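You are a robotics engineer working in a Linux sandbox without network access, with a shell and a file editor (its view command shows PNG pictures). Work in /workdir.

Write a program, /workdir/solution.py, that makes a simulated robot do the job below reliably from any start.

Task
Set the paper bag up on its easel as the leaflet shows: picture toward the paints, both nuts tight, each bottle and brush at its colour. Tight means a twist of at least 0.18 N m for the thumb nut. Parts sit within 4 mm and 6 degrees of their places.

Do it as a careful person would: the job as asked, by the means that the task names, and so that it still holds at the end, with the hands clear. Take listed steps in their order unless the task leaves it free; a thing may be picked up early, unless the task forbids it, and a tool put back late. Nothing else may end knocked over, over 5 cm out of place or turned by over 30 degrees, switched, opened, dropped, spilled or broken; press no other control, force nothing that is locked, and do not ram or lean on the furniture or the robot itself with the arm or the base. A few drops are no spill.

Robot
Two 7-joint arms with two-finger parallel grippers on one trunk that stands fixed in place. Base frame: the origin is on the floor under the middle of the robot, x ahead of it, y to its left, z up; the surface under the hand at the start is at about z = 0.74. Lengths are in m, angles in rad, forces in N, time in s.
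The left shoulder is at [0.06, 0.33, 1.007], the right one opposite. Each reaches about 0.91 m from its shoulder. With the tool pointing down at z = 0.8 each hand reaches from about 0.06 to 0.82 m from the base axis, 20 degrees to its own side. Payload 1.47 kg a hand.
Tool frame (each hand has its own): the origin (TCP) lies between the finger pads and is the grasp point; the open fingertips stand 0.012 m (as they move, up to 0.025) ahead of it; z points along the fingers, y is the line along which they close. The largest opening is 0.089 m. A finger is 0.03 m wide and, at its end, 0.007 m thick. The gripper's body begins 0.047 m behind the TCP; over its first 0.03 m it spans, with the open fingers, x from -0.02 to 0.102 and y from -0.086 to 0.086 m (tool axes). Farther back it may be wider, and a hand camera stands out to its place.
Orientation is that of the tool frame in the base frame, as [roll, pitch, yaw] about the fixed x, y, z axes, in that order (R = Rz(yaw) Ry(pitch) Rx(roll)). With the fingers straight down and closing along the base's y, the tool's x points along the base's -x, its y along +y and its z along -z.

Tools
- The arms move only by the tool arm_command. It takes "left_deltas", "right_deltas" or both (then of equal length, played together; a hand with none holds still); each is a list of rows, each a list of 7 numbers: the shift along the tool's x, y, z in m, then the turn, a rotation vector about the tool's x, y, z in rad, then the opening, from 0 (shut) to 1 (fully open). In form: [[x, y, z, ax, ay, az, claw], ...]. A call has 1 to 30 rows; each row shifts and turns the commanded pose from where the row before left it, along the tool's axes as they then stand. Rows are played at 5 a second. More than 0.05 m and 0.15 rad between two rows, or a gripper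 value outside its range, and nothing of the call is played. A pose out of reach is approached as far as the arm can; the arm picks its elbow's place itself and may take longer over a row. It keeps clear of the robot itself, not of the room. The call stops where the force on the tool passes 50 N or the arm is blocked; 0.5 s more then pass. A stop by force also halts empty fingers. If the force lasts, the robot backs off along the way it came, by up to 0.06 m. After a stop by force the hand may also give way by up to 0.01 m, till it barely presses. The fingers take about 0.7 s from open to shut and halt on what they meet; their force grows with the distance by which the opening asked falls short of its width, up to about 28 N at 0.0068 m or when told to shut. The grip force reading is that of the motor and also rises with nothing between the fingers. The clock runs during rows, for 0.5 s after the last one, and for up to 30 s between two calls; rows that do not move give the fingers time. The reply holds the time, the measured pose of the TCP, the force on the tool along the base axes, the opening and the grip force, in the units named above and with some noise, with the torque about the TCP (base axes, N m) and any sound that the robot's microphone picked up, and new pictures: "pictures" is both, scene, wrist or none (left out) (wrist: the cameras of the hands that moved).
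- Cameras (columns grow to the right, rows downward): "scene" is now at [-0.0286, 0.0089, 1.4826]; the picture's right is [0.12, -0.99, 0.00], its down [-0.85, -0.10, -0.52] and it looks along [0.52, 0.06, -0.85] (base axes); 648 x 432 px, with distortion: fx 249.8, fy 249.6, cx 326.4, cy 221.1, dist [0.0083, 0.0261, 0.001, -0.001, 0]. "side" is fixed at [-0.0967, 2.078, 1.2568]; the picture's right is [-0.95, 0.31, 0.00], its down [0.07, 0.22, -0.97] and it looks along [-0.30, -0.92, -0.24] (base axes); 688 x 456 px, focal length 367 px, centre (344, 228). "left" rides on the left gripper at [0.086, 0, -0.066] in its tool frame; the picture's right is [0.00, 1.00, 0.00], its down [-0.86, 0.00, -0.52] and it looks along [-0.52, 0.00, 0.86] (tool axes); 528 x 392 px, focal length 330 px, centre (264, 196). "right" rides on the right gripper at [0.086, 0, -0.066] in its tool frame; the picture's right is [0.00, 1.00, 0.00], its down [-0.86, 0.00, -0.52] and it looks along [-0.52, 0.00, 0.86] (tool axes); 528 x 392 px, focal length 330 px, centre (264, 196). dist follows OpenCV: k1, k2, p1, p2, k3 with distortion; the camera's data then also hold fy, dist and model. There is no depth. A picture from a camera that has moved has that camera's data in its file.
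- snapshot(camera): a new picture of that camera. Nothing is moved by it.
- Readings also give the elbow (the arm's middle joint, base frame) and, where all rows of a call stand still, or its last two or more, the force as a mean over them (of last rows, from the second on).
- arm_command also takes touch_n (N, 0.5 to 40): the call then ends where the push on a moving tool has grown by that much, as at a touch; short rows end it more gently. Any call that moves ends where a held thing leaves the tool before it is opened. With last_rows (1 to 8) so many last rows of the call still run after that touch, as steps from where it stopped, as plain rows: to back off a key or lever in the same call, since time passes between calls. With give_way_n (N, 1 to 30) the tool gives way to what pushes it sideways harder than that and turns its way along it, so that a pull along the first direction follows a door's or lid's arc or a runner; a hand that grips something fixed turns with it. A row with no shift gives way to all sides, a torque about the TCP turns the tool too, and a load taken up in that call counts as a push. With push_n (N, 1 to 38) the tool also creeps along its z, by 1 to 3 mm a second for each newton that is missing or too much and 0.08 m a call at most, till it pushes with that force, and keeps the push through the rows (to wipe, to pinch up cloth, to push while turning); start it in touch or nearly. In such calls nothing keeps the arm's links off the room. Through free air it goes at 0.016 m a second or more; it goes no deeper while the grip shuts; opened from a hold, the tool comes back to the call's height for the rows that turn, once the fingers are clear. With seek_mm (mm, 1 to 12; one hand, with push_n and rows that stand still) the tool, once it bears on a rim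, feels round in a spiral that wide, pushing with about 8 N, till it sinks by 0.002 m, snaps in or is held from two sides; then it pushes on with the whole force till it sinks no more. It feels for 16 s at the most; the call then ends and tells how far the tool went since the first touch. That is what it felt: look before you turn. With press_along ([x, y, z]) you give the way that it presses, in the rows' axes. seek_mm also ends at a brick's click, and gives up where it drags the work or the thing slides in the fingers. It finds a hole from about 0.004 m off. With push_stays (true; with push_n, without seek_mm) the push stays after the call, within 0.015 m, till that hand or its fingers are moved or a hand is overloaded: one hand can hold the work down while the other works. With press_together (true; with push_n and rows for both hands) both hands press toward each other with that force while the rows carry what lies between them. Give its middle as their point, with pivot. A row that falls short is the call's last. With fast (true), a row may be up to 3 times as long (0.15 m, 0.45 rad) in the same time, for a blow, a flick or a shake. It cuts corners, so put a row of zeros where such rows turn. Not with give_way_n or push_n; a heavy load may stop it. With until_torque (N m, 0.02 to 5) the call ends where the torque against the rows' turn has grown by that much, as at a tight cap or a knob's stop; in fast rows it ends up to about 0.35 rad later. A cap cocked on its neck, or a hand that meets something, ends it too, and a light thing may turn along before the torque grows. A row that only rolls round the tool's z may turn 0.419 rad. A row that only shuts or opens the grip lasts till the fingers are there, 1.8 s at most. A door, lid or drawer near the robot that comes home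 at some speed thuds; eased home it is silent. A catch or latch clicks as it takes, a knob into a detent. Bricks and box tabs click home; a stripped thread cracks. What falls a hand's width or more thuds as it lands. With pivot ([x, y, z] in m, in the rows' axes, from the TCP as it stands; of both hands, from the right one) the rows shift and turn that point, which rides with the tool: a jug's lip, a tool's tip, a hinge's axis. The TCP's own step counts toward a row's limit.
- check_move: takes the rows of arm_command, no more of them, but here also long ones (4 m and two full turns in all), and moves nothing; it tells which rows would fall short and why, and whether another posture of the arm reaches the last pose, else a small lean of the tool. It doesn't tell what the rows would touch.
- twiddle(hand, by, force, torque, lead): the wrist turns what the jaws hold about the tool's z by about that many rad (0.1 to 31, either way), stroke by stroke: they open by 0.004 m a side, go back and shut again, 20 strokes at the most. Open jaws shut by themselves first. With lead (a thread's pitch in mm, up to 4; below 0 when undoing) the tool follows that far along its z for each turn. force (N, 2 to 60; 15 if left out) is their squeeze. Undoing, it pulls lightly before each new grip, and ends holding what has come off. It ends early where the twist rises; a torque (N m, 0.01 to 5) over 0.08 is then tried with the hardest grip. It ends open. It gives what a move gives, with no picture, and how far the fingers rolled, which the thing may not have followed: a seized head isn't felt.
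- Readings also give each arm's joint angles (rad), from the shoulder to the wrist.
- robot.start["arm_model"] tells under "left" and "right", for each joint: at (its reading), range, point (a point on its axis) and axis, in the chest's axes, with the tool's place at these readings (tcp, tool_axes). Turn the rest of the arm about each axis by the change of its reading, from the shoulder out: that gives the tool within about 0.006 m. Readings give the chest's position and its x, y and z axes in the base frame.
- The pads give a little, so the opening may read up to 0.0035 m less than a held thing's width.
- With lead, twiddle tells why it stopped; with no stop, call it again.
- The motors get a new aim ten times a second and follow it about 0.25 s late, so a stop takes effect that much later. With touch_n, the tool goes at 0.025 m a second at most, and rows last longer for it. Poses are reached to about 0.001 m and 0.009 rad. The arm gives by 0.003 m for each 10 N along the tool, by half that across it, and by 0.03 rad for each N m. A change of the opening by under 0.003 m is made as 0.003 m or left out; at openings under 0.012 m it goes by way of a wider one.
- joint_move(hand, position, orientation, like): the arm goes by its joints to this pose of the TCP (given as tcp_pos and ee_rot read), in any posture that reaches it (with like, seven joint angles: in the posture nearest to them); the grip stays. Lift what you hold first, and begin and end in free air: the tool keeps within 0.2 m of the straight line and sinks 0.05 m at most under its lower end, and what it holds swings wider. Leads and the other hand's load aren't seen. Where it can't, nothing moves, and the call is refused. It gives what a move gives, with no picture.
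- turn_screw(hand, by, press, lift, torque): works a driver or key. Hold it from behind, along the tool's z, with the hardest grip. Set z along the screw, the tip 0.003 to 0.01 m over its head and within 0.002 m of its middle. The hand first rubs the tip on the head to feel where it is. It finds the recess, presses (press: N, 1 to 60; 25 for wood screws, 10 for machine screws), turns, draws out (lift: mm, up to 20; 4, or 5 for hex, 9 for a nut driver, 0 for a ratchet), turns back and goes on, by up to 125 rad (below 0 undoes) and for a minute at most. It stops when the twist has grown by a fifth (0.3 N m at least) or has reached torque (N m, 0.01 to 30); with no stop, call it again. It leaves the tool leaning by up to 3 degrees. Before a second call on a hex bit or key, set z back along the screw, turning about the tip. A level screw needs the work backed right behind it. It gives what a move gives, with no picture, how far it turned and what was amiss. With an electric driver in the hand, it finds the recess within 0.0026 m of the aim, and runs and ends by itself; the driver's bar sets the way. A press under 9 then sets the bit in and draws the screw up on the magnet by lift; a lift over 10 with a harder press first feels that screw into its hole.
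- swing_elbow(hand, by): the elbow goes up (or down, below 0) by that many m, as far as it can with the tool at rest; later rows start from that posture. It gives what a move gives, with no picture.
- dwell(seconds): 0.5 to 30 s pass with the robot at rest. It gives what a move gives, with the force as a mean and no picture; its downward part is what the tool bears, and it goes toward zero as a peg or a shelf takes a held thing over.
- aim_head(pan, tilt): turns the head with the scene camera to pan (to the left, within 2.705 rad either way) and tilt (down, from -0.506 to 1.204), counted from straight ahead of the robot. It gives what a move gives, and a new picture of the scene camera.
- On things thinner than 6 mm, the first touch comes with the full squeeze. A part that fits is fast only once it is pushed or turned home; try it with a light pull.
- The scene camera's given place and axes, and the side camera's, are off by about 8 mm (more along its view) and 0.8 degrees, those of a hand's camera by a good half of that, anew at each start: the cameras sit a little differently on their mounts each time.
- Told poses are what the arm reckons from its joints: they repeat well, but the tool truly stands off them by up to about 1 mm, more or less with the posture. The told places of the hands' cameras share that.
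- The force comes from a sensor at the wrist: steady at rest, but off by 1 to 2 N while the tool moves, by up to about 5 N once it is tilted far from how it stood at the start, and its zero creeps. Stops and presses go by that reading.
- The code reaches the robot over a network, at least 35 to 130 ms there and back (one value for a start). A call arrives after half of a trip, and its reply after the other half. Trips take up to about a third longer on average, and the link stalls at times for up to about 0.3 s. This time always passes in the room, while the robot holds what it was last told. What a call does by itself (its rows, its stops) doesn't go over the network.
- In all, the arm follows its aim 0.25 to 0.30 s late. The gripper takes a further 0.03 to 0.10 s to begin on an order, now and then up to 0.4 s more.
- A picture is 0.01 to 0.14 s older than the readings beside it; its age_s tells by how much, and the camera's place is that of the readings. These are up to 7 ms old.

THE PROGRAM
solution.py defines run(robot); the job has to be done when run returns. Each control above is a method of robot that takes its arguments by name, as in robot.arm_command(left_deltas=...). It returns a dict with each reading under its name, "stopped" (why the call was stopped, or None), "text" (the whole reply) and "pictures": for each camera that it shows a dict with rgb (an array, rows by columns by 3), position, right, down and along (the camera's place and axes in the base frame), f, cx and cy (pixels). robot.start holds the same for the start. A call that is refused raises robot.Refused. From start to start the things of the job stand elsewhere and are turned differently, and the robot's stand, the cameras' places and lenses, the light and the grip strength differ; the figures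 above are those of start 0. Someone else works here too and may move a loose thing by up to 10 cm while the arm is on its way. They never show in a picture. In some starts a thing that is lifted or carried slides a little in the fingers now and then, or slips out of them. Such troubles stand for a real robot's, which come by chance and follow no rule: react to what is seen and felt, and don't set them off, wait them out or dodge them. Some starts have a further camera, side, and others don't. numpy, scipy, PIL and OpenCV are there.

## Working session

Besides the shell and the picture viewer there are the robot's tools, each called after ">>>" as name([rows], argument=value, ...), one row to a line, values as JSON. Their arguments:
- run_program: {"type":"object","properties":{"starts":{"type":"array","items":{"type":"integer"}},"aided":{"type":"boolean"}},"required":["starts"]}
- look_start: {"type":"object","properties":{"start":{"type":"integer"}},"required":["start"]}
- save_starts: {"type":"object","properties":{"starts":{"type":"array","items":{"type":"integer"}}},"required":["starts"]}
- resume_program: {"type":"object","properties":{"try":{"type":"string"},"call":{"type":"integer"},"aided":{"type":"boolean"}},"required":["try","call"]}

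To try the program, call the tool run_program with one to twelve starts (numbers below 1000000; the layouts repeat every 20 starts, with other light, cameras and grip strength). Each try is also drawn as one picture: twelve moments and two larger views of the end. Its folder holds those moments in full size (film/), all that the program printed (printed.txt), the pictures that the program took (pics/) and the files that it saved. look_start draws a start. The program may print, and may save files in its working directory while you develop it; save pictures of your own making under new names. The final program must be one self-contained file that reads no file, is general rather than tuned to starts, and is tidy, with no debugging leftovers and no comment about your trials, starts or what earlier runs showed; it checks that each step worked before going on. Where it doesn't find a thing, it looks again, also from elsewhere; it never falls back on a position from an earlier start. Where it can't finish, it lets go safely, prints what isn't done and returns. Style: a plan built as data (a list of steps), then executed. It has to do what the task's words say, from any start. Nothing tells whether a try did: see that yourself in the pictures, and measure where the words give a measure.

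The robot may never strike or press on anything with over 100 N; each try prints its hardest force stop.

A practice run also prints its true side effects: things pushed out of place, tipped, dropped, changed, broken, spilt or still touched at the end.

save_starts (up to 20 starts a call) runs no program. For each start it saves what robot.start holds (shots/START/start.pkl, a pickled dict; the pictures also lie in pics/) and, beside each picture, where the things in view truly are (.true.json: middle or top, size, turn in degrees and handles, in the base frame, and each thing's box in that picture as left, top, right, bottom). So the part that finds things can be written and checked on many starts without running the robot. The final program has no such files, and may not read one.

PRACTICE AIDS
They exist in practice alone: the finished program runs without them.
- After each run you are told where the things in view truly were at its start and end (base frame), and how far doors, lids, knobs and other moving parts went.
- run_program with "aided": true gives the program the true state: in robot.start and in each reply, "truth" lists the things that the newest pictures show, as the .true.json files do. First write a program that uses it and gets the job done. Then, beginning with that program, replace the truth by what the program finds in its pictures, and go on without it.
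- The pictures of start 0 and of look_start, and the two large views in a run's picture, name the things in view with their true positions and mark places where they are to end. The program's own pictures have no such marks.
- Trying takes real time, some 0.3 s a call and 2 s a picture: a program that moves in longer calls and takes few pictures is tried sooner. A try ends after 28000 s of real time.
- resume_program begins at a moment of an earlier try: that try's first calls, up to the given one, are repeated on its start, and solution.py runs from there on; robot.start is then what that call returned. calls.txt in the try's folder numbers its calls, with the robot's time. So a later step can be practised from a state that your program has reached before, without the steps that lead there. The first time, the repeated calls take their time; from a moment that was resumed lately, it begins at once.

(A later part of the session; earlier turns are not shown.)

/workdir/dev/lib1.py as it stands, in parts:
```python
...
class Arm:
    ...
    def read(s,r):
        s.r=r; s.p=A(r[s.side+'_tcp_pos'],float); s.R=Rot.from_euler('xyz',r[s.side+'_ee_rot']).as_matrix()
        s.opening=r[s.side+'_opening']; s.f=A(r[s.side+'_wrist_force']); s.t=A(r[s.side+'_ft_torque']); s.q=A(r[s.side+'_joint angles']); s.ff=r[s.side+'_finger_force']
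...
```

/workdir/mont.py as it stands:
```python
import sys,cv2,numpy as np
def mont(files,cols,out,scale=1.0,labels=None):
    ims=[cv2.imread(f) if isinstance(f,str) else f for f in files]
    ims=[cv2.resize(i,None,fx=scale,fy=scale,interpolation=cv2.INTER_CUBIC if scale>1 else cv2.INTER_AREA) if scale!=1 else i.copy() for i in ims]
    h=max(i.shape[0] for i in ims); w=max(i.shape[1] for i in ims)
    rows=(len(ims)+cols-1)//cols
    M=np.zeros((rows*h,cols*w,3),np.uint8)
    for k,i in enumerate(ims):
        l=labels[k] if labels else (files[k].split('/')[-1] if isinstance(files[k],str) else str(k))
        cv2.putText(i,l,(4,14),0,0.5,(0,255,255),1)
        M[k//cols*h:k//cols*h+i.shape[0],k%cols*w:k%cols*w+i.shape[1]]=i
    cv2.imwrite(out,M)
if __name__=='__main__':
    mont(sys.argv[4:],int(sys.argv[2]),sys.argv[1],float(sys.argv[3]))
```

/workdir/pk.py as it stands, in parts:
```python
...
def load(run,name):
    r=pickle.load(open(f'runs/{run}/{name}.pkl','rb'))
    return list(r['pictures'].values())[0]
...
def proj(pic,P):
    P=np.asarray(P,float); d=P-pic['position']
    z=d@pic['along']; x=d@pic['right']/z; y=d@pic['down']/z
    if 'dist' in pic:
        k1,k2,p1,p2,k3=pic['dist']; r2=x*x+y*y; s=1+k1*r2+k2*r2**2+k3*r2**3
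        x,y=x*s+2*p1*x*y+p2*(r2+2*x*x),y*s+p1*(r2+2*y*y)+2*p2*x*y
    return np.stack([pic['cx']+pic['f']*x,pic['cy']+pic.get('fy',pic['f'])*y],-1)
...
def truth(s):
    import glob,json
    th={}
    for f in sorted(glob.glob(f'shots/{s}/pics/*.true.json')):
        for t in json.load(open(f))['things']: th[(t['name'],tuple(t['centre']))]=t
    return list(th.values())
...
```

View /workdir/v/a.png

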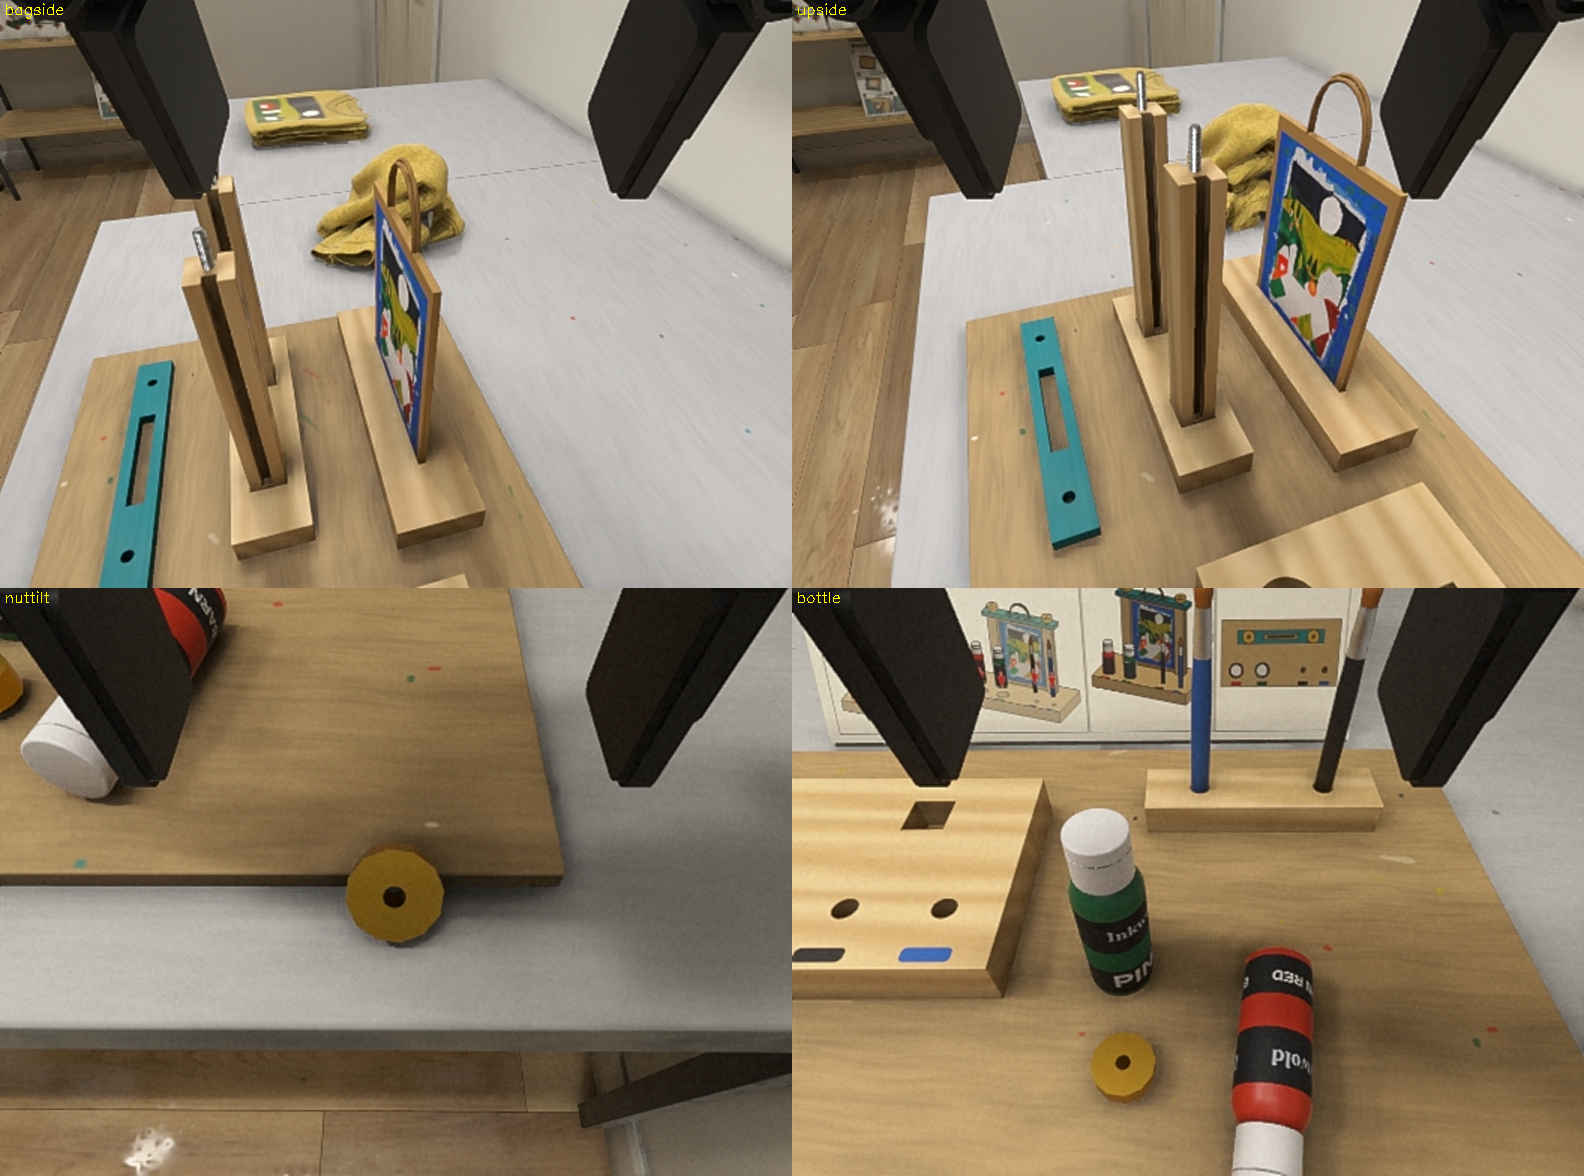

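View /workdir/v/b.png

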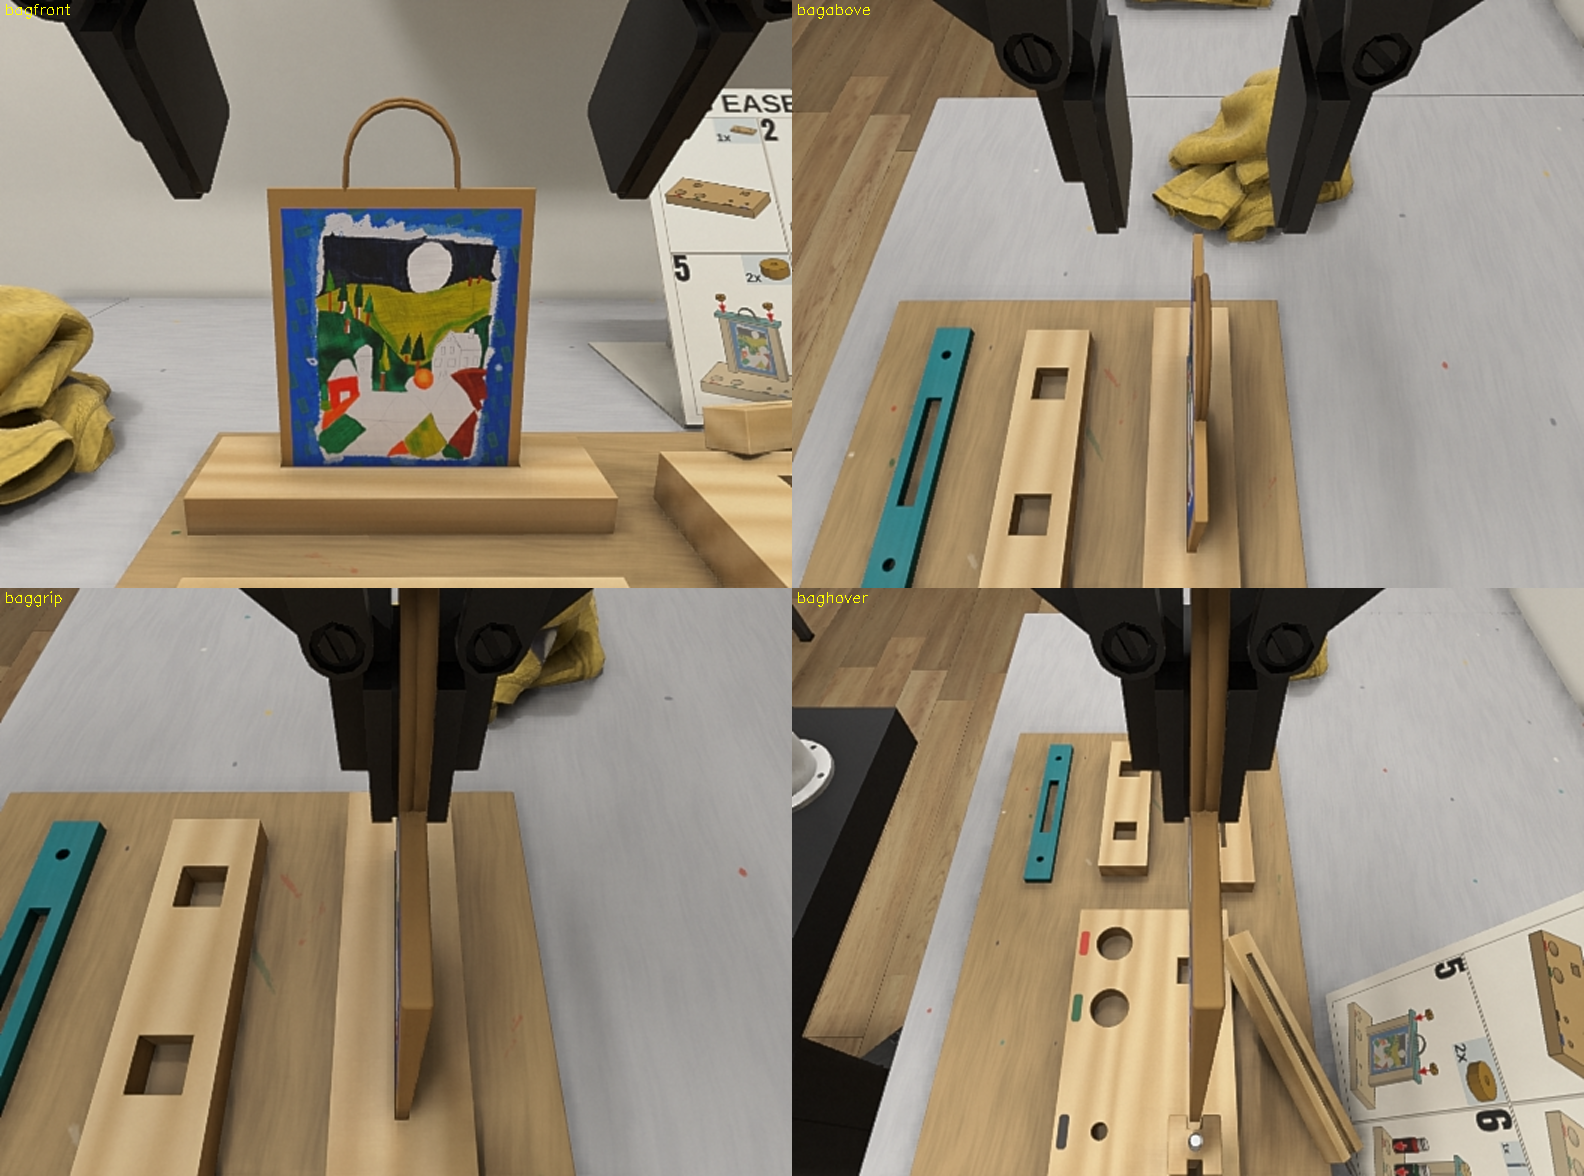

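```bash
mkdir -p /workdir/src && cd /workdir && cat > src/a_geom.py <<'EOF'
"""Sets the paper bag up on its easel as the leaflet shows.

Every part has a small rigid model.  The models are fitted to the hand cameras'
pictures, grips and paths are chosen against them, and each part is seated by
sight and touch and checked afterwards.  Lengths are in mm, angles in degrees,
poses are 4x4 matrices in the robot's base frame.
"""
from functools import cached_property
from itertools import product
from types import SimpleNamespace

import cv2
import numpy as np
from numpy.linalg import inv, norm
from scipy.spatial.transform import Rotation

EYE = np.eye(4)
X, Y, Z = np.eye(3)
RANDOM = np.random.default_rng(0)


class Trouble(Exception):
    """A step did not go as planned."""


# ------------------------------------------------------------------ geometry

def twist(step):
    """Pose(s) from a shift and a rotation vector, given as six numbers each."""
    step = np.asarray(step, float)
    pose = np.tile(EYE, step.shape[:-1] + (1, 1))
    turns = Rotation.from_rotvec(step[..., 3:].reshape(-1, 3), degrees=True)
    pose[..., :3, :3] = turns.as_matrix().reshape(step.shape[:-1] + (3, 3))
    pose[..., :3, 3] = step[..., :3]
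    return pose


def untwist(pose):
    turns = Rotation.from_matrix(pose[..., :3, :3].reshape(-1, 3, 3)).as_rotvec(degrees=True)
    return np.concatenate([pose[..., :3, 3], turns.reshape(pose.shape[:-2] + (3,))], -1)


def shift(x=0.0, y=0.0, z=0.0):
    return twist([x, y, z, 0, 0, 0])


def turn(axis, angle):
    return twist([0, 0, 0, *(axis * angle)])


def rotate(pose, vectors):
    return np.asarray(vectors) @ np.swapaxes(pose[..., :3, :3], -1, -2)


def carry(pose, points):
    return rotate(pose, points) + pose[..., None, :3, 3]


def unit(vectors):
    return vectors / np.maximum(norm(vectors, axis=-1, keepdims=True), 1e-9)


def dot(a, b):
    return np.einsum('...i,...i', a, b)


def angle_between(a, b):
    return np.degrees(np.arccos(np.clip(dot(unit(a), unit(b)), -1, 1)))


def heading(pose):
    return np.degrees(np.arctan2(pose[1, 0] - pose[0, 1], pose[0, 0] + pose[1, 1]))


def levelled(pose):
    return shift(*pose[:3, 3]) @ turn(Z, heading(pose))


def ring(diameter, sides, at=(0, 0)):
    angles = (np.arange(sides) + 0.5) * 2 * np.pi / sides
    return np.c_[np.cos(angles), np.sin(angles)] * diameter / 2 + at


def oblong(xs, ys):
    return np.array([(xs[0], ys[0]), (xs[1], ys[0]), (xs[1], ys[1]), (xs[0], ys[1])], float)


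def span(size, middle=0.0):
    return middle - size / 2, middle + size / 2


def edge(a, b, face, other_face=None, smooth=False):
    """Samples along an edge: point, step, both faces' normals, and if it shows as an outline only."""
    a, b = np.asarray(a, float), np.asarray(b, float)
    count = max(1, round(norm(b - a) / 3))
    points = a + (np.arange(count)[:, None] + 0.5) / count * (b - a)
    rest = np.r_[(b - a) / count, face, face if other_face is None else other_face, smooth]
    return np.c_[points, np.tile(rest, (count, 1))]


def loop(outline, z, face=Z, frame=EYE):
    """Edge samples round a hole or a mark in a flat face."""
    corners = carry(frame, np.c_[outline, np.full(len(outline), z)])
    return np.vstack([edge(a, b, rotate(frame, face)) for a, b in zip(corners, np.roll(corners, -1, 0))])


class Prism:
    """A convex solid: an outline drawn out along z, with its planes, edges and painted skin."""

    def __init__(self, outline, zs, colour=None, smooth=False, drawn=True):
        self.colour = colour
        low, high = (np.c_[outline, np.full(len(outline), z)] for z in zs)
        self.corners = np.vstack([low, high])
        sides = np.roll(low, -1, 0) - low
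        normals = unit(np.cross(sides, Z))
        few = normals[np.linspace(0, len(low), 8, endpoint=False).astype(int)]
        faces = np.vstack([few, Z, -Z])
        self.planes = np.c_[faces, -(self.corners @ faces.T).max(0)]
        edges = []
        for i, normal in enumerate(normals):
            edges += [edge(low[i], high[i], normal, normals[i - 1], smooth),
                      edge(low[i], low[i] + sides[i], normal, -Z), edge(high[i], high[i] + sides[i], normal, Z)]
        self.edges = np.vstack(edges)[:None if drawn else 0]
        middle = low.mean(0)
        patches = [(a, side, high[0] - low[0], normal, 1) for a, side, normal in zip(low, sides, normals)]
        patches += [(middle + rise, a - middle, a + side - middle, normal, 0.5) for a, side in zip(low, sides)
                    for rise, normal in ((0, -Z), (high[0] - low[0], Z))]
        self.patches = [(a, u, v, normal, share, share * norm(np.cross(u, v))) for a, u, v, normal, share in patches]

    def skin(self, count):
        """Evenly scattered surface samples: point, normal, area."""
        areas = np.array([patch[-1] for patch in self.patches])
        rows = []
        for k, i in enumerate(np.searchsorted(np.cumsum(areas), (np.arange(count) + 0.5) / count * areas.sum())):
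            a, u, v, normal, share, _ = self.patches[i]
            s, t = (0.5 + k * np.array([0.7549, 0.5698])) % 1
            if share < 1 and s + t > 1:
                s, t = 1 - s, 1 - t
            rows.append(np.r_[a + s * u + t * v, normal, areas.sum() / count])
        return np.array(rows)


def box(xs, ys, zs, colour=None, drawn=True):
    return Prism(oblong(xs, ys), zs, colour, drawn=drawn)


def drum(diameter, zs, colour=None, drawn=True):
    return Prism(ring(diameter, 24), zs, colour, smooth=True, drawn=drawn)


class Shape:
    """Prisms that make up one rigid thing, with the further edges on their faces."""

    def __init__(self, prisms, lines=()):
        self.planes = np.array([prism.planes for prism in prisms])
        self.corners = np.vstack([prism.corners for prism in prisms])
        self.middle = (self.corners.min(0) + self.corners.max(0)) / 2
        edges = np.vstack([prism.edges for prism in prisms] + list(lines))
        for side in (6, 9):
            edges = edges[gaps(self.planes, edges[:, :3] + 0.3 * edges[:, side:side + 3]).min(-1) > -0.05]
        self.edges = edges
        self.skins = [(prism.colour, prism.skin(120)) for prism in prisms if prism.colour]
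        self.skins = [(colour, skin[gaps(self.planes, skin[:, :3] + 0.3 * skin[:, 3:6]).min(-1) > 0])
                      for colour, skin in self.skins]


def gaps(planes, points):
    """How far each point is outside each solid."""
    return np.max([points @ face[:, :3].T + face[:, 3] for face in np.swapaxes(planes, 0, 1)], 0)


def entry(planes, origin, points):
    """The share of the way from origin to each point at which it first enters a solid."""
    first = np.full(len(points), np.inf)
    for solid in planes:
        start = solid[:, :3] @ origin + solid[:, 3]
        rate = solid[:, :3] @ (points - origin).T + 1e-9
        shares = -start[:, None] / rate
        enter = np.where(rate < 0, shares, 0).max(0)
        first = np.where((enter < np.where(rate > 0, shares, np.inf).min(0)) & (enter < first), enter, first)
    return first


class Body:
    """A shape at a pose; the pose is None while it is not known."""

    def __init__(self, name, shape, pose=None):
        self.name, self.shape, self.pose = name, shape, pose

    @property
    def planes(self):
        return self.shape.planes @ inv(self.pose)

    @property
    def middle(self):
        return carry(self.pose, self.shape.middle)[0]


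def planes_of(bodies):
    return np.concatenate([np.zeros((0, 10, 4))] + [body.planes for body in bodies])


EOF
cat > src/b_kit.py <<'EOF'
# ------------------------------------------------------------------- the kit
# Each thing has its origin in the middle of its underside, x to the back of the easel and y to the left.

POST_X, POST_Y, WELL_X = 35, 73.5, -35
WELLS = {'red': (100, 33.3), 'green': (40, 33.3), 'black': (-55, 13), 'blue': (-105, 13)}
BASE_TOP, WELL_FLOOR, POST_HEIGHT, STUD_HEIGHT = 30, 10, 191, 21
BOARD_THICKNESS, RACK_TOP, RACK_FLOOR = 9, 22, 4
FACING_FRONT = turn(Y, -90)

BASE = Shape(
    [box(span(140), span(270), (0, BASE_TOP))],
    [loop(oblong(span(25, POST_X), span(25, y)), BASE_TOP) for y in (POST_Y, -POST_Y)]
    + [loop(ring(size, 24, (WELL_X, y)), BASE_TOP) for y, size in WELLS.values()]
    + [loop(oblong(span(8, -63), span(24, y)), BASE_TOP) for y, _ in WELLS.values()])

BOARD = Shape([box(span(330, -20), span(820), (-BOARD_THICKNESS, 0)),
               box(span(44, -35), span(170, 280), (0, RACK_TOP)),
               box(span(60, 72), span(220, 280), (0, RACK_TOP)),
               box(span(36, 70), span(150, -275), (0, RACK_TOP))])

UPRIGHT = Shape(
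    [box((-12, -3.7), span(24), (0, POST_HEIGHT), 'pine'), box((3.7, 12), span(24), (0, POST_HEIGHT), 'pine'),
     box(span(7.4), span(12), (20, POST_HEIGHT), drawn=False), box(span(7.4), span(24), (0, 20)),
     drum(6, (POST_HEIGHT, POST_HEIGHT + STUD_HEIGHT))])

BAG = Shape([box(span(5), span(133), (0, 165)), box(span(5), span(62), (165, 214), drawn=False)],
            [loop(oblong((10, 155), span(120)), 2.5, frame=FACING_FRONT)])

BAR = Shape([box(xs, span(77), (0, 10), 'teal') for xs in ((-14, -6), (6, 14))]
            + [box(span(28), ys, (0, 10), 'teal') for ys in ((-98, -38.5), (38.5, 98))],
            [loop(ring(8, 12, (0, y)), z, face) for y in (POST_Y, -POST_Y) for z, face in ((0, -Z), (10, Z))])

NUT = Shape([drum(27.6, (0, 14), 'ochre')], [loop(ring(6, 12), z, face) for z, face in ((0, -Z), (14, Z))])


def bottle_shape(colour):
    return Shape([drum(32, (0, 74), colour), drum(24, (74, 100), 'white')])


def brush_shape(colour):
    return Shape([drum(12, (0, 100), colour), drum(11, (100, 125)), drum(11, (125, 150), drawn=False)])


EOF
cat > src/c_vision.py <<'EOF'
# -------------------------------------------------------------------- vision

def ramp(values, low, high):
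    return np.clip((values - low) / (high - low), 0, 1)


class View:
    """One picture, with where it was taken from and what of the robot stood in it."""

    def __init__(self, picture, mount, blinds=()):
        self.rgb, self.focal = picture['rgb'], picture['f']
        self.centre = np.array([picture['cx'], picture['cy']]) - 0.5
        if 'dist' in picture:
            def lens(fy):
                return np.array([[self.focal, 0, self.centre[0]], [0, fy, self.centre[1]], [0, 0, 1]])
            self.rgb = cv2.undistort(self.rgb, lens(picture.get('fy', self.focal)), np.array(picture['dist']),
                                     None, lens(self.focal))
        axes = np.column_stack([picture['right'], picture['down'], picture['along']])
        self.told = twist([*np.multiply(picture['position'], 1000), *Rotation.from_matrix(axes).as_rotvec(True)])
        self.mount, self.pose, self.blinds = mount, EYE, list(blinds)
        self.size = np.array(self.rgb.shape[1::-1])

    @property
    def camera(self):
        return self.told @ self.mount.pose @ self.pose

    def pixels(self, local):
        return self.centre + self.focal * local[..., :2] / np.maximum(local[..., 2:], 1)

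    def project(self, points):
        return self.pixels(carry(inv(self.camera), points))

    def inside(self, pixels, border=3):
        return ((pixels > border) & (pixels < self.size - 1 - border)).all(-1)

    def index(self, pixels):
        cells = np.clip(pixels + 0.5, 0, self.size - 1).astype(int)
        return cells[..., 1], cells[..., 0]

    def depth(self, bodies):
        """Picture of the depth at which the given bodies or the robot block the sight."""
        size = self.size // 4
        grid = np.mgrid[:size[1], :size[0]][::-1].reshape(2, -1).T * 4 + 1.5
        rays = carry(self.camera, np.c_[(grid - self.centre) / self.focal, np.ones(len(grid))])
        depth = entry(planes_of(self.blinds + list(bodies)), self.camera[:3, 3], rays)
        return cv2.resize(np.minimum(depth, 9999).reshape(size[::-1]).astype(np.float32), tuple(self.size),
                          interpolation=cv2.INTER_NEAREST)

    @cached_property
    def slopes(self):
        """Colour gradients along the columns and the rows, relative to the brightness there."""
        smooth = cv2.GaussianBlur(self.rgb.astype(np.float32), (0, 0), 0.7)
        level = cv2.GaussianBlur(smooth.mean(2), (0, 0), 2.5)[..., None] + 35
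        return [cv2.Sobel(smooth, -1, *order) / 8 / level for order in ((1, 0), (0, 1))]

    @cached_property
    def ridges(self):
        """For sharp and for rough matching: how well each pixel lies on an edge of each of 8 directions."""
        sharp = []
        for angle in np.arange(8) * np.pi / 8:
            cos, sin = np.float32(np.cos(angle)), np.float32(np.sin(angle))
            across = norm(self.slopes[1] * cos - self.slopes[0] * sin, axis=2)
            along = norm(self.slopes[0] * cos + self.slopes[1] * sin, axis=2)
            strength = np.maximum(across - along, 0)
            sharp.append(strength / (strength + 0.06))
        rough = [cv2.GaussianBlur(cv2.dilate(layer, np.ones((3, 3))), (0, 0), 2) for layer in sharp]
        return np.array(sharp, np.float16), np.array(rough, np.float16)

    @cached_property
    def colours(self):
        """For each colour of the kit: a picture that is 1 where it shows and -1 where it does not."""
        hue, sat, value = cv2.split(cv2.cvtColor(cv2.blur(self.rgb, (2, 2), anchor=(0, 0)).astype(np.float32),
                                                 cv2.COLOR_RGB2HSV))
        light = value / np.percentile(value, 80)

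        def tint(middle, width, least):
            off = np.abs((hue - middle + 180) % 360 - 180)
            return ramp(off, width + 4, width - 4) * ramp(sat, least - 0.06, least + 0.06) * ramp(light, 0.08, 0.16)

        dark = ramp(light, 0.42, 0.3) * ramp(sat, 0.5, 0.35)
        shown = {'teal': tint(183, 22, 0.35), 'ochre': tint(39, 9, 0.72), 'blue': tint(222, 20, 0.45),
                 'red': np.maximum(tint(2, 14, 0.55), 0.6 * dark), 'green': np.maximum(tint(140, 30, 0.35), 0.6 * dark),
                 'black': dark, 'white': ramp(sat, 0.22, 0.14) * ramp(light, 0.4, 0.7),
                 'pine': tint(35, 10, 0.25) * (0.5 + 0.25 * ramp(light, 0.9, 1.1))}
        return {name: (2 * share - 1).astype(np.float16) for name, share in shown.items()}


def drawn_edges(edges, to_camera, view):
    """Points in the camera's frame, pixels, steps in the picture, and which samples face the camera."""
    local = carry(to_camera, edges[:, :3])
    eye = inv(to_camera)[..., None, :3, 3] - edges[:, :3]
    one, other = dot(eye, edges[:, 6:9]) > 0, dot(eye, edges[:, 9:12]) > 0
    pixels = view.pixels(local)
    steps = view.pixels(local + rotate(to_camera, edges[:, 3:6])) - pixels
    shown = np.where(edges[:, 12] > 0, one != other, one | other) & (local[..., 2] > 20) & view.inside(pixels)
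    return local, pixels, steps, shown


def match(shape, poses, sights, rough):
    """How well the shape at each pose explains the edges and colours in the (view, depth) pairs."""
    score = np.zeros(len(poses))
    thin = max(1, len(shape.edges) // (250 if rough else 600)) | 1
    for view, depth in sights:
        to_camera = inv(view.camera) @ poses
        local, pixels, steps, shown = drawn_edges(shape.edges[::thin], to_camera, view)
        cells = view.index(pixels)
        way = np.round(np.arctan2(steps[..., 1], steps[..., 0]) * 8 / np.pi).astype(int) % 8
        fit = view.ridges[rough][(way, *cells)] - (0.3 if rough else 0.2)
        score += thin * dot(fit * (shown & (local[..., 2] < depth[cells] + 4)), np.minimum(norm(steps, axis=-1), 9))
        for colour, skin in shape.skins:
            local = carry(to_camera, skin[:, :3])
            pixels, ahead = view.pixels(local), np.maximum(local[..., 2], 40)
            cells = view.index(pixels)
            area = np.maximum(-dot(rotate(to_camera, skin[:, 3:6]), local), 0) * skin[:, 6] * view.focal ** 2 / ahead ** 3
            score += 0.04 * dot(area * (view.inside(pixels) & (ahead < depth[cells] + 4)), view.colours[colour][cells])
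    return score


def climb(shape, pose, frame, spread, sights, rounds=8):
    """The best matching pose near the given one; spread tells how far it may be off along frame's axes."""
    spread = np.asarray(spread, float)
    mean, scatter = np.zeros(6), np.eye(6)
    for k in range(rounds):
        trials = np.vstack([np.zeros(6), mean, RANDOM.multivariate_normal(mean, scatter, 240 if k else 480)])
        poses = frame @ twist(trials * spread) @ inv(frame) @ pose
        scores = match(shape, poses, sights, rough=k < rounds / 2)
        order = np.argsort(-scores + 0.004 * abs(scores.max()) * dot(trials, trials))
        elite = trials[order[:16]]
        mean, scatter = elite[:8].mean(0), 0.8 * np.cov(elite.T) + 0.2 * scatter
    return poses[order[0]], scores[order[0]]


def edge_offsets(body, view, blockers, reach):
    """Visible edge samples of a body, with how far off and how strong the picture's nearest edge is."""
    local, pixels, steps, shown = drawn_edges(body.shape.edges, inv(view.camera) @ body.pose, view)
    eye = view.camera[:3, 3]
    points = carry(body.pose, body.shape.edges[shown, :3])
    free = entry(planes_of(blockers + view.blinds) + [0, 0, 0, 0.8], eye, points) > 1 - 1.5 / norm(points - eye, axis=1)
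    local, pixels, steps = local[shown][free], pixels[shown][free], steps[shown][free]
    if not len(local):
        return SimpleNamespace(local=local, normal=pixels, **dict.fromkeys(('offset', 'length', 'strength'), np.zeros(0)))
    along = unit(steps)
    normal = along[:, ::-1] * [1, -1]
    offsets = np.arange(-reach - 0.5, reach + 0.6, 0.5)
    slope = 0
    for side in (-1, 0, 1):
        spots = (pixels + side * along)[:, None] + offsets[:, None] * normal[:, None]
        parts = [cv2.remap(layer, spots.astype(np.float32), None, cv2.INTER_CUBIC) for layer in view.slopes]
        slope = slope + (parts[0] * normal[:, :1, None] + parts[1] * normal[:, 1:, None]) / 3
    profile = norm(slope, axis=2)
    left, middle, right = profile[:, :-2], profile[:, 1:-1], profile[:, 2:]
    worth = ((middle >= left) & (middle > right)) * middle / (middle + 0.05) * np.exp(-(offsets[1:-1] / reach) ** 2)
    best = np.arange(len(local)), worth.argmax(1)
    fine = (left[best] - right[best]) / np.minimum(left[best] - 2 * middle[best] + right[best], -1e-9) / 4
    return SimpleNamespace(local=local, normal=normal, offset=offsets[1:-1][best[1]] + np.clip(fine, -0.3, 0.3),
                           length=np.minimum(norm(steps, axis=1), 6),
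                           strength=(worth[best] > 0) * ramp(middle[best], 0.012, 0.06))


def agreement(body, views, bodies):
    """The share of the body's visible edges that the pictures show, and their length in pixels."""
    found = [edge_offsets(body, view, bodies, 2) for view in views]
    length = sum(edges.length.sum() for edges in found)
    return sum(edges.length @ (np.minimum(3 * edges.strength, 1) * (abs(edges.offset) < 1.2)) for edges in found) / max(length, 1), length


def adjust(views, bodies, free, blockers=(), reaches=(3, 3, 2, 2, 1.5, 1.5)):
    """Least squares fit of the bodies' edges to the pictures.

    free maps what may move (bodies, views, camera mounts) to a frame and to how far it may be
    off along that frame's axes.  Returns each one's covariance in that frame.
    """
    slots = {thing: slice(6 * k, 6 * k + 6) for k, thing in enumerate(free)}
    starts = {thing: thing.pose for thing in free}
    prior = np.concatenate([np.asarray(spread, float) for _, spread in free.values()]) ** -2
    state = np.zeros(len(prior))
    for reach in reaches:
        slopes, offsets, weights = [], [], []
        for view, body in product(views, bodies):
            edges = edge_offsets(body, view, [*bodies, *blockers], reach)
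            depth = edges.local[:, 2:]
            pull = np.c_[edges.normal, -dot(edges.normal, edges.local[:, :2] / depth)] * view.focal / depth
            slope = np.zeros((len(pull), len(state)))
            for thing in (body, view, view.mount):
                if thing in free:
                    to_frame = inv(free[thing][0]) @ view.camera if thing is body else EYE
                    arm, way = carry(to_frame, edges.local), rotate(to_frame, pull)
                    slope[:, slots[thing]] = np.c_[way, np.radians(np.cross(arm, way))] * (1 if thing is body else -1)
            slopes.append(slope)
            offsets.append(edges.offset)
            weights.append(edges.strength * edges.length / 4)
        slope, offset, weight = np.vstack(slopes), np.concatenate(offsets), np.concatenate(weights)
        step = np.zeros(len(state))
        for scale in (reach, reach / 2, reach / 3):
            trusted = slope.T * weight / (1 + ((offset - slope @ step) / scale) ** 2) ** 2
            covariance = inv(trusted @ slope + np.diag(prior))
            step = covariance @ (trusted @ offset - prior * state)
        state += step
        for thing, (frame, _) in free.items():
            change = twist(state[slots[thing]])
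            thing.pose = frame @ change @ inv(frame) @ starts[thing] if thing in bodies else starts[thing] @ change
    return {thing: covariance[slot, slot] for thing, slot in slots.items()}


EOF
cat > dv.py <<'EOF'
"""dev helpers: load the sources, draw overlays"""
import pickle,glob,sys,time,cv2,numpy as np
from mont import mont
import pk
np.set_printoptions(suppress=True,linewidth=200,precision=2)
for f in sorted(glob.glob('/workdir/src/[a-y]_*.py')): exec(compile(open(f).read(),f,'exec'))
def overlay(view,bodies,blockers=(),k=2,crop=None,rot=True):
    im=cv2.resize(view.rgb[:,:,::-1].copy(),None,fx=k,fy=k,interpolation=cv2.INTER_CUBIC)
    for b in bodies:
        if b.pose is None: continue
        e=edge_offsets(b,view,[x for x in [*bodies,*blockers] if x.pose is not None],2)
        for p,o,s in zip(view.pixels(e.local),e.offset,e.strength):
            c=(0,255,0) if abs(o)<0.6 and s>0.2 else (0,255,255) if abs(o)<1.2 and s>0.2 else (255,0,255)
            cv2.circle(im,tuple(np.round(((p+.5)*k-.5)*8).astype(int)),6,c,-1,cv2.LINE_AA,3)
    if crop is not None:
        c=((view.project(np.array([crop[0]]))[0]+.5)*k).astype(int); h=crop[1]
        c=np.clip(c,h,np.array(im.shape[1::-1])-h); im=im[c[1]-h:c[1]+h,c[0]-h:c[0]+h]
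    return cv2.rotate(im,cv2.ROTATE_180) if rot else im
EOF
cat > t1.py <<'EOF'
from dv import *
m=Body('m',None,EYE)
names=['up1top','upfront','bagtop','base','baseL','baseR','bagside','upside']
views=[View(pk.load('003_start16',n),m) for n in names]
B=shift(528,-4,749)
base=Body('base',BASE,B); board=Body('board',BOARD,B)
u1=Body('u1',UPRIGHT,B@shift(-35,235,4));u2=Body('u2',UPRIGHT,B@shift(-35,325,4));bag=Body('bag',BAG,B@shift(72,280,4))
tr={t['name']:t for t in pk.truth(16)}
t=tr['slotted bar']; bar=Body('bar',BAR,shift(*np.array(t['centre'])*1000-[0,0,5])@turn(Z,t['yaw']+90))
t0=time.time()
for v in views[3:6]:
    # camera correction by climbing the base then inverting
    p,s=climb(BASE,B,B,[5,5,4,.5,.5,.5],[(v,v.depth([]))])
    print(untwist(inv(B)@p),s,time.time()-t0)
v=views[5]; m.pose=inv(v.told)@B@inv(p)@v.told
print(untwist(m.pose))
free={m:(EYE,[4,4,4,.5,.5,.5]),base:(B,[.5,.5,.3,.01,.01,.2])}
for v in views: free[v]=(EYE,[.6]*3+[.06]*3)
adjust(views,[base],free,[u1,u2,bag],reaches=(6,6,4,3,2,2,1.5,1.5))
print('mount',untwist(m.pose),'base',untwist(inv(B)@base.pose),time.time()-t0)
for n,v in zip(names,views): print(n,untwist(v.pose),agreement(base,[v],[base,u1,u2,bag]))
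free={b:(b.pose@shift(*b.shape.middle),[2,2,1,1,1,2]) for b in(u1,u2,bag,bar,board)}
for v in views: free[v]=(EYE,[.6]*3+[.06]*3)
P={b:b.pose for b in(u1,u2,bag,bar,board)}
adjust(views,[base,u1,u2,bag,bar,board],free,reaches=(4,4,3,2,2,1.5,1.5))
for b in P: print(b.name,untwist(inv(P[b])@b.pose),agreement(b,views,[base,u1,u2,bag,bar,board]))
print(time.time()-t0)
mont([overlay(views[i],[base,board,u1,u2,bag,bar]) for i in(0,1,3,7)],2,'v/a.png',0.9)
pickle.dump((m.pose,[v.pose for v in views],{b.name:b.pose for b in[base,board,u1,u2,bag,bar]}),open('v/t1.pkl','wb'))
EOF
python t1.py
```

```text
[ 1.31 -1.81 -5.95  0.09  0.1   0.  ] 1122.5962734607674 0.2636077404022217
[ 3.87 -2.74 -5.29  0.21  0.14  0.05] 1215.9904275565239 0.4835796356201172
[ 3.28 -2.31 -4.92  0.19  0.16  0.03] 1173.97908054941 0.7156951427459717
[ 2.95 -0.72 -6.2  -0.16 -0.18 -0.07]
mount [ 2.85 -0.59 -6.48 -0.09 -0.06 -0.05] base [-0.02 -0.13 -0.05 -0.   -0.    0.02] 0.8836147785186768
up1top [ 0.79  0.63 -0.47 -0.04  0.03 -0.04] (np.float64(0.9672816740243764), np.float64(1183.7136419409376))
upfront [ 0.29  0.08  0.08 -0.    0.02  0.  ] (np.float64(0.9878028559490362), np.float64(991.8293480996991))
bagtop [-0.15 -0.22 -0.7   0.03 -0.03 -0.  ] (np.float64(0.9988255133673908), np.float64(981.1309805905746))
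base [-0.65 -0.37  0.17  0.02 -0.03  0.04] (np.float64(0.9542607099076765), np.float64(1960.9447925038126))
baseL [-0.   -0.29  0.35 -0.    0.03  0.01] (np.float64(0.909694915424049), np.float64(2044.7949743509193))
baseR [-0.3   0.06  0.4   0.   -0.03  0.  ] (np.float64(0.9129399646819928), np.float64(2129.754503553979))
bagside [-0.06  0.1   0.05 -0.01 -0.   -0.  ] (np.float64(1.0), np.float64(28.333358046339768))
upside [ 0.07  0.01  0.11 -0.    0.01 -0.  ] (np.float64(0.9942163497052973), np.float64(291.3363753996014))
u1 [-0.13  0.58 -0.02  0.14 -0.05 -0.31] (np.float64(0.9037619745504847), np.float64(3700.3580402829184))
u2 [-0.25 -0.26  0.08 -0.1  -0.03  0.05] (np.float64(0.8492169866414706), np.float64(3374.4603196083012))
bag [-1.65  0.32 -4.37  0.02  0.79 -0.32] (np.float64(0.7752934675454028), np.float64(3737.0348614570494))
bar [-0.21  0.07 -0.3  -0.06 -0.85  0.03] (np.float64(0.9324084529444306), np.float64(4108.545764952991))
board [-1.69  0.08 -0.77 -0.02 -0.71  0.02] (np.float64(0.7346177702178912), np.float64(8295.490671396503))
1.649740219116211
```

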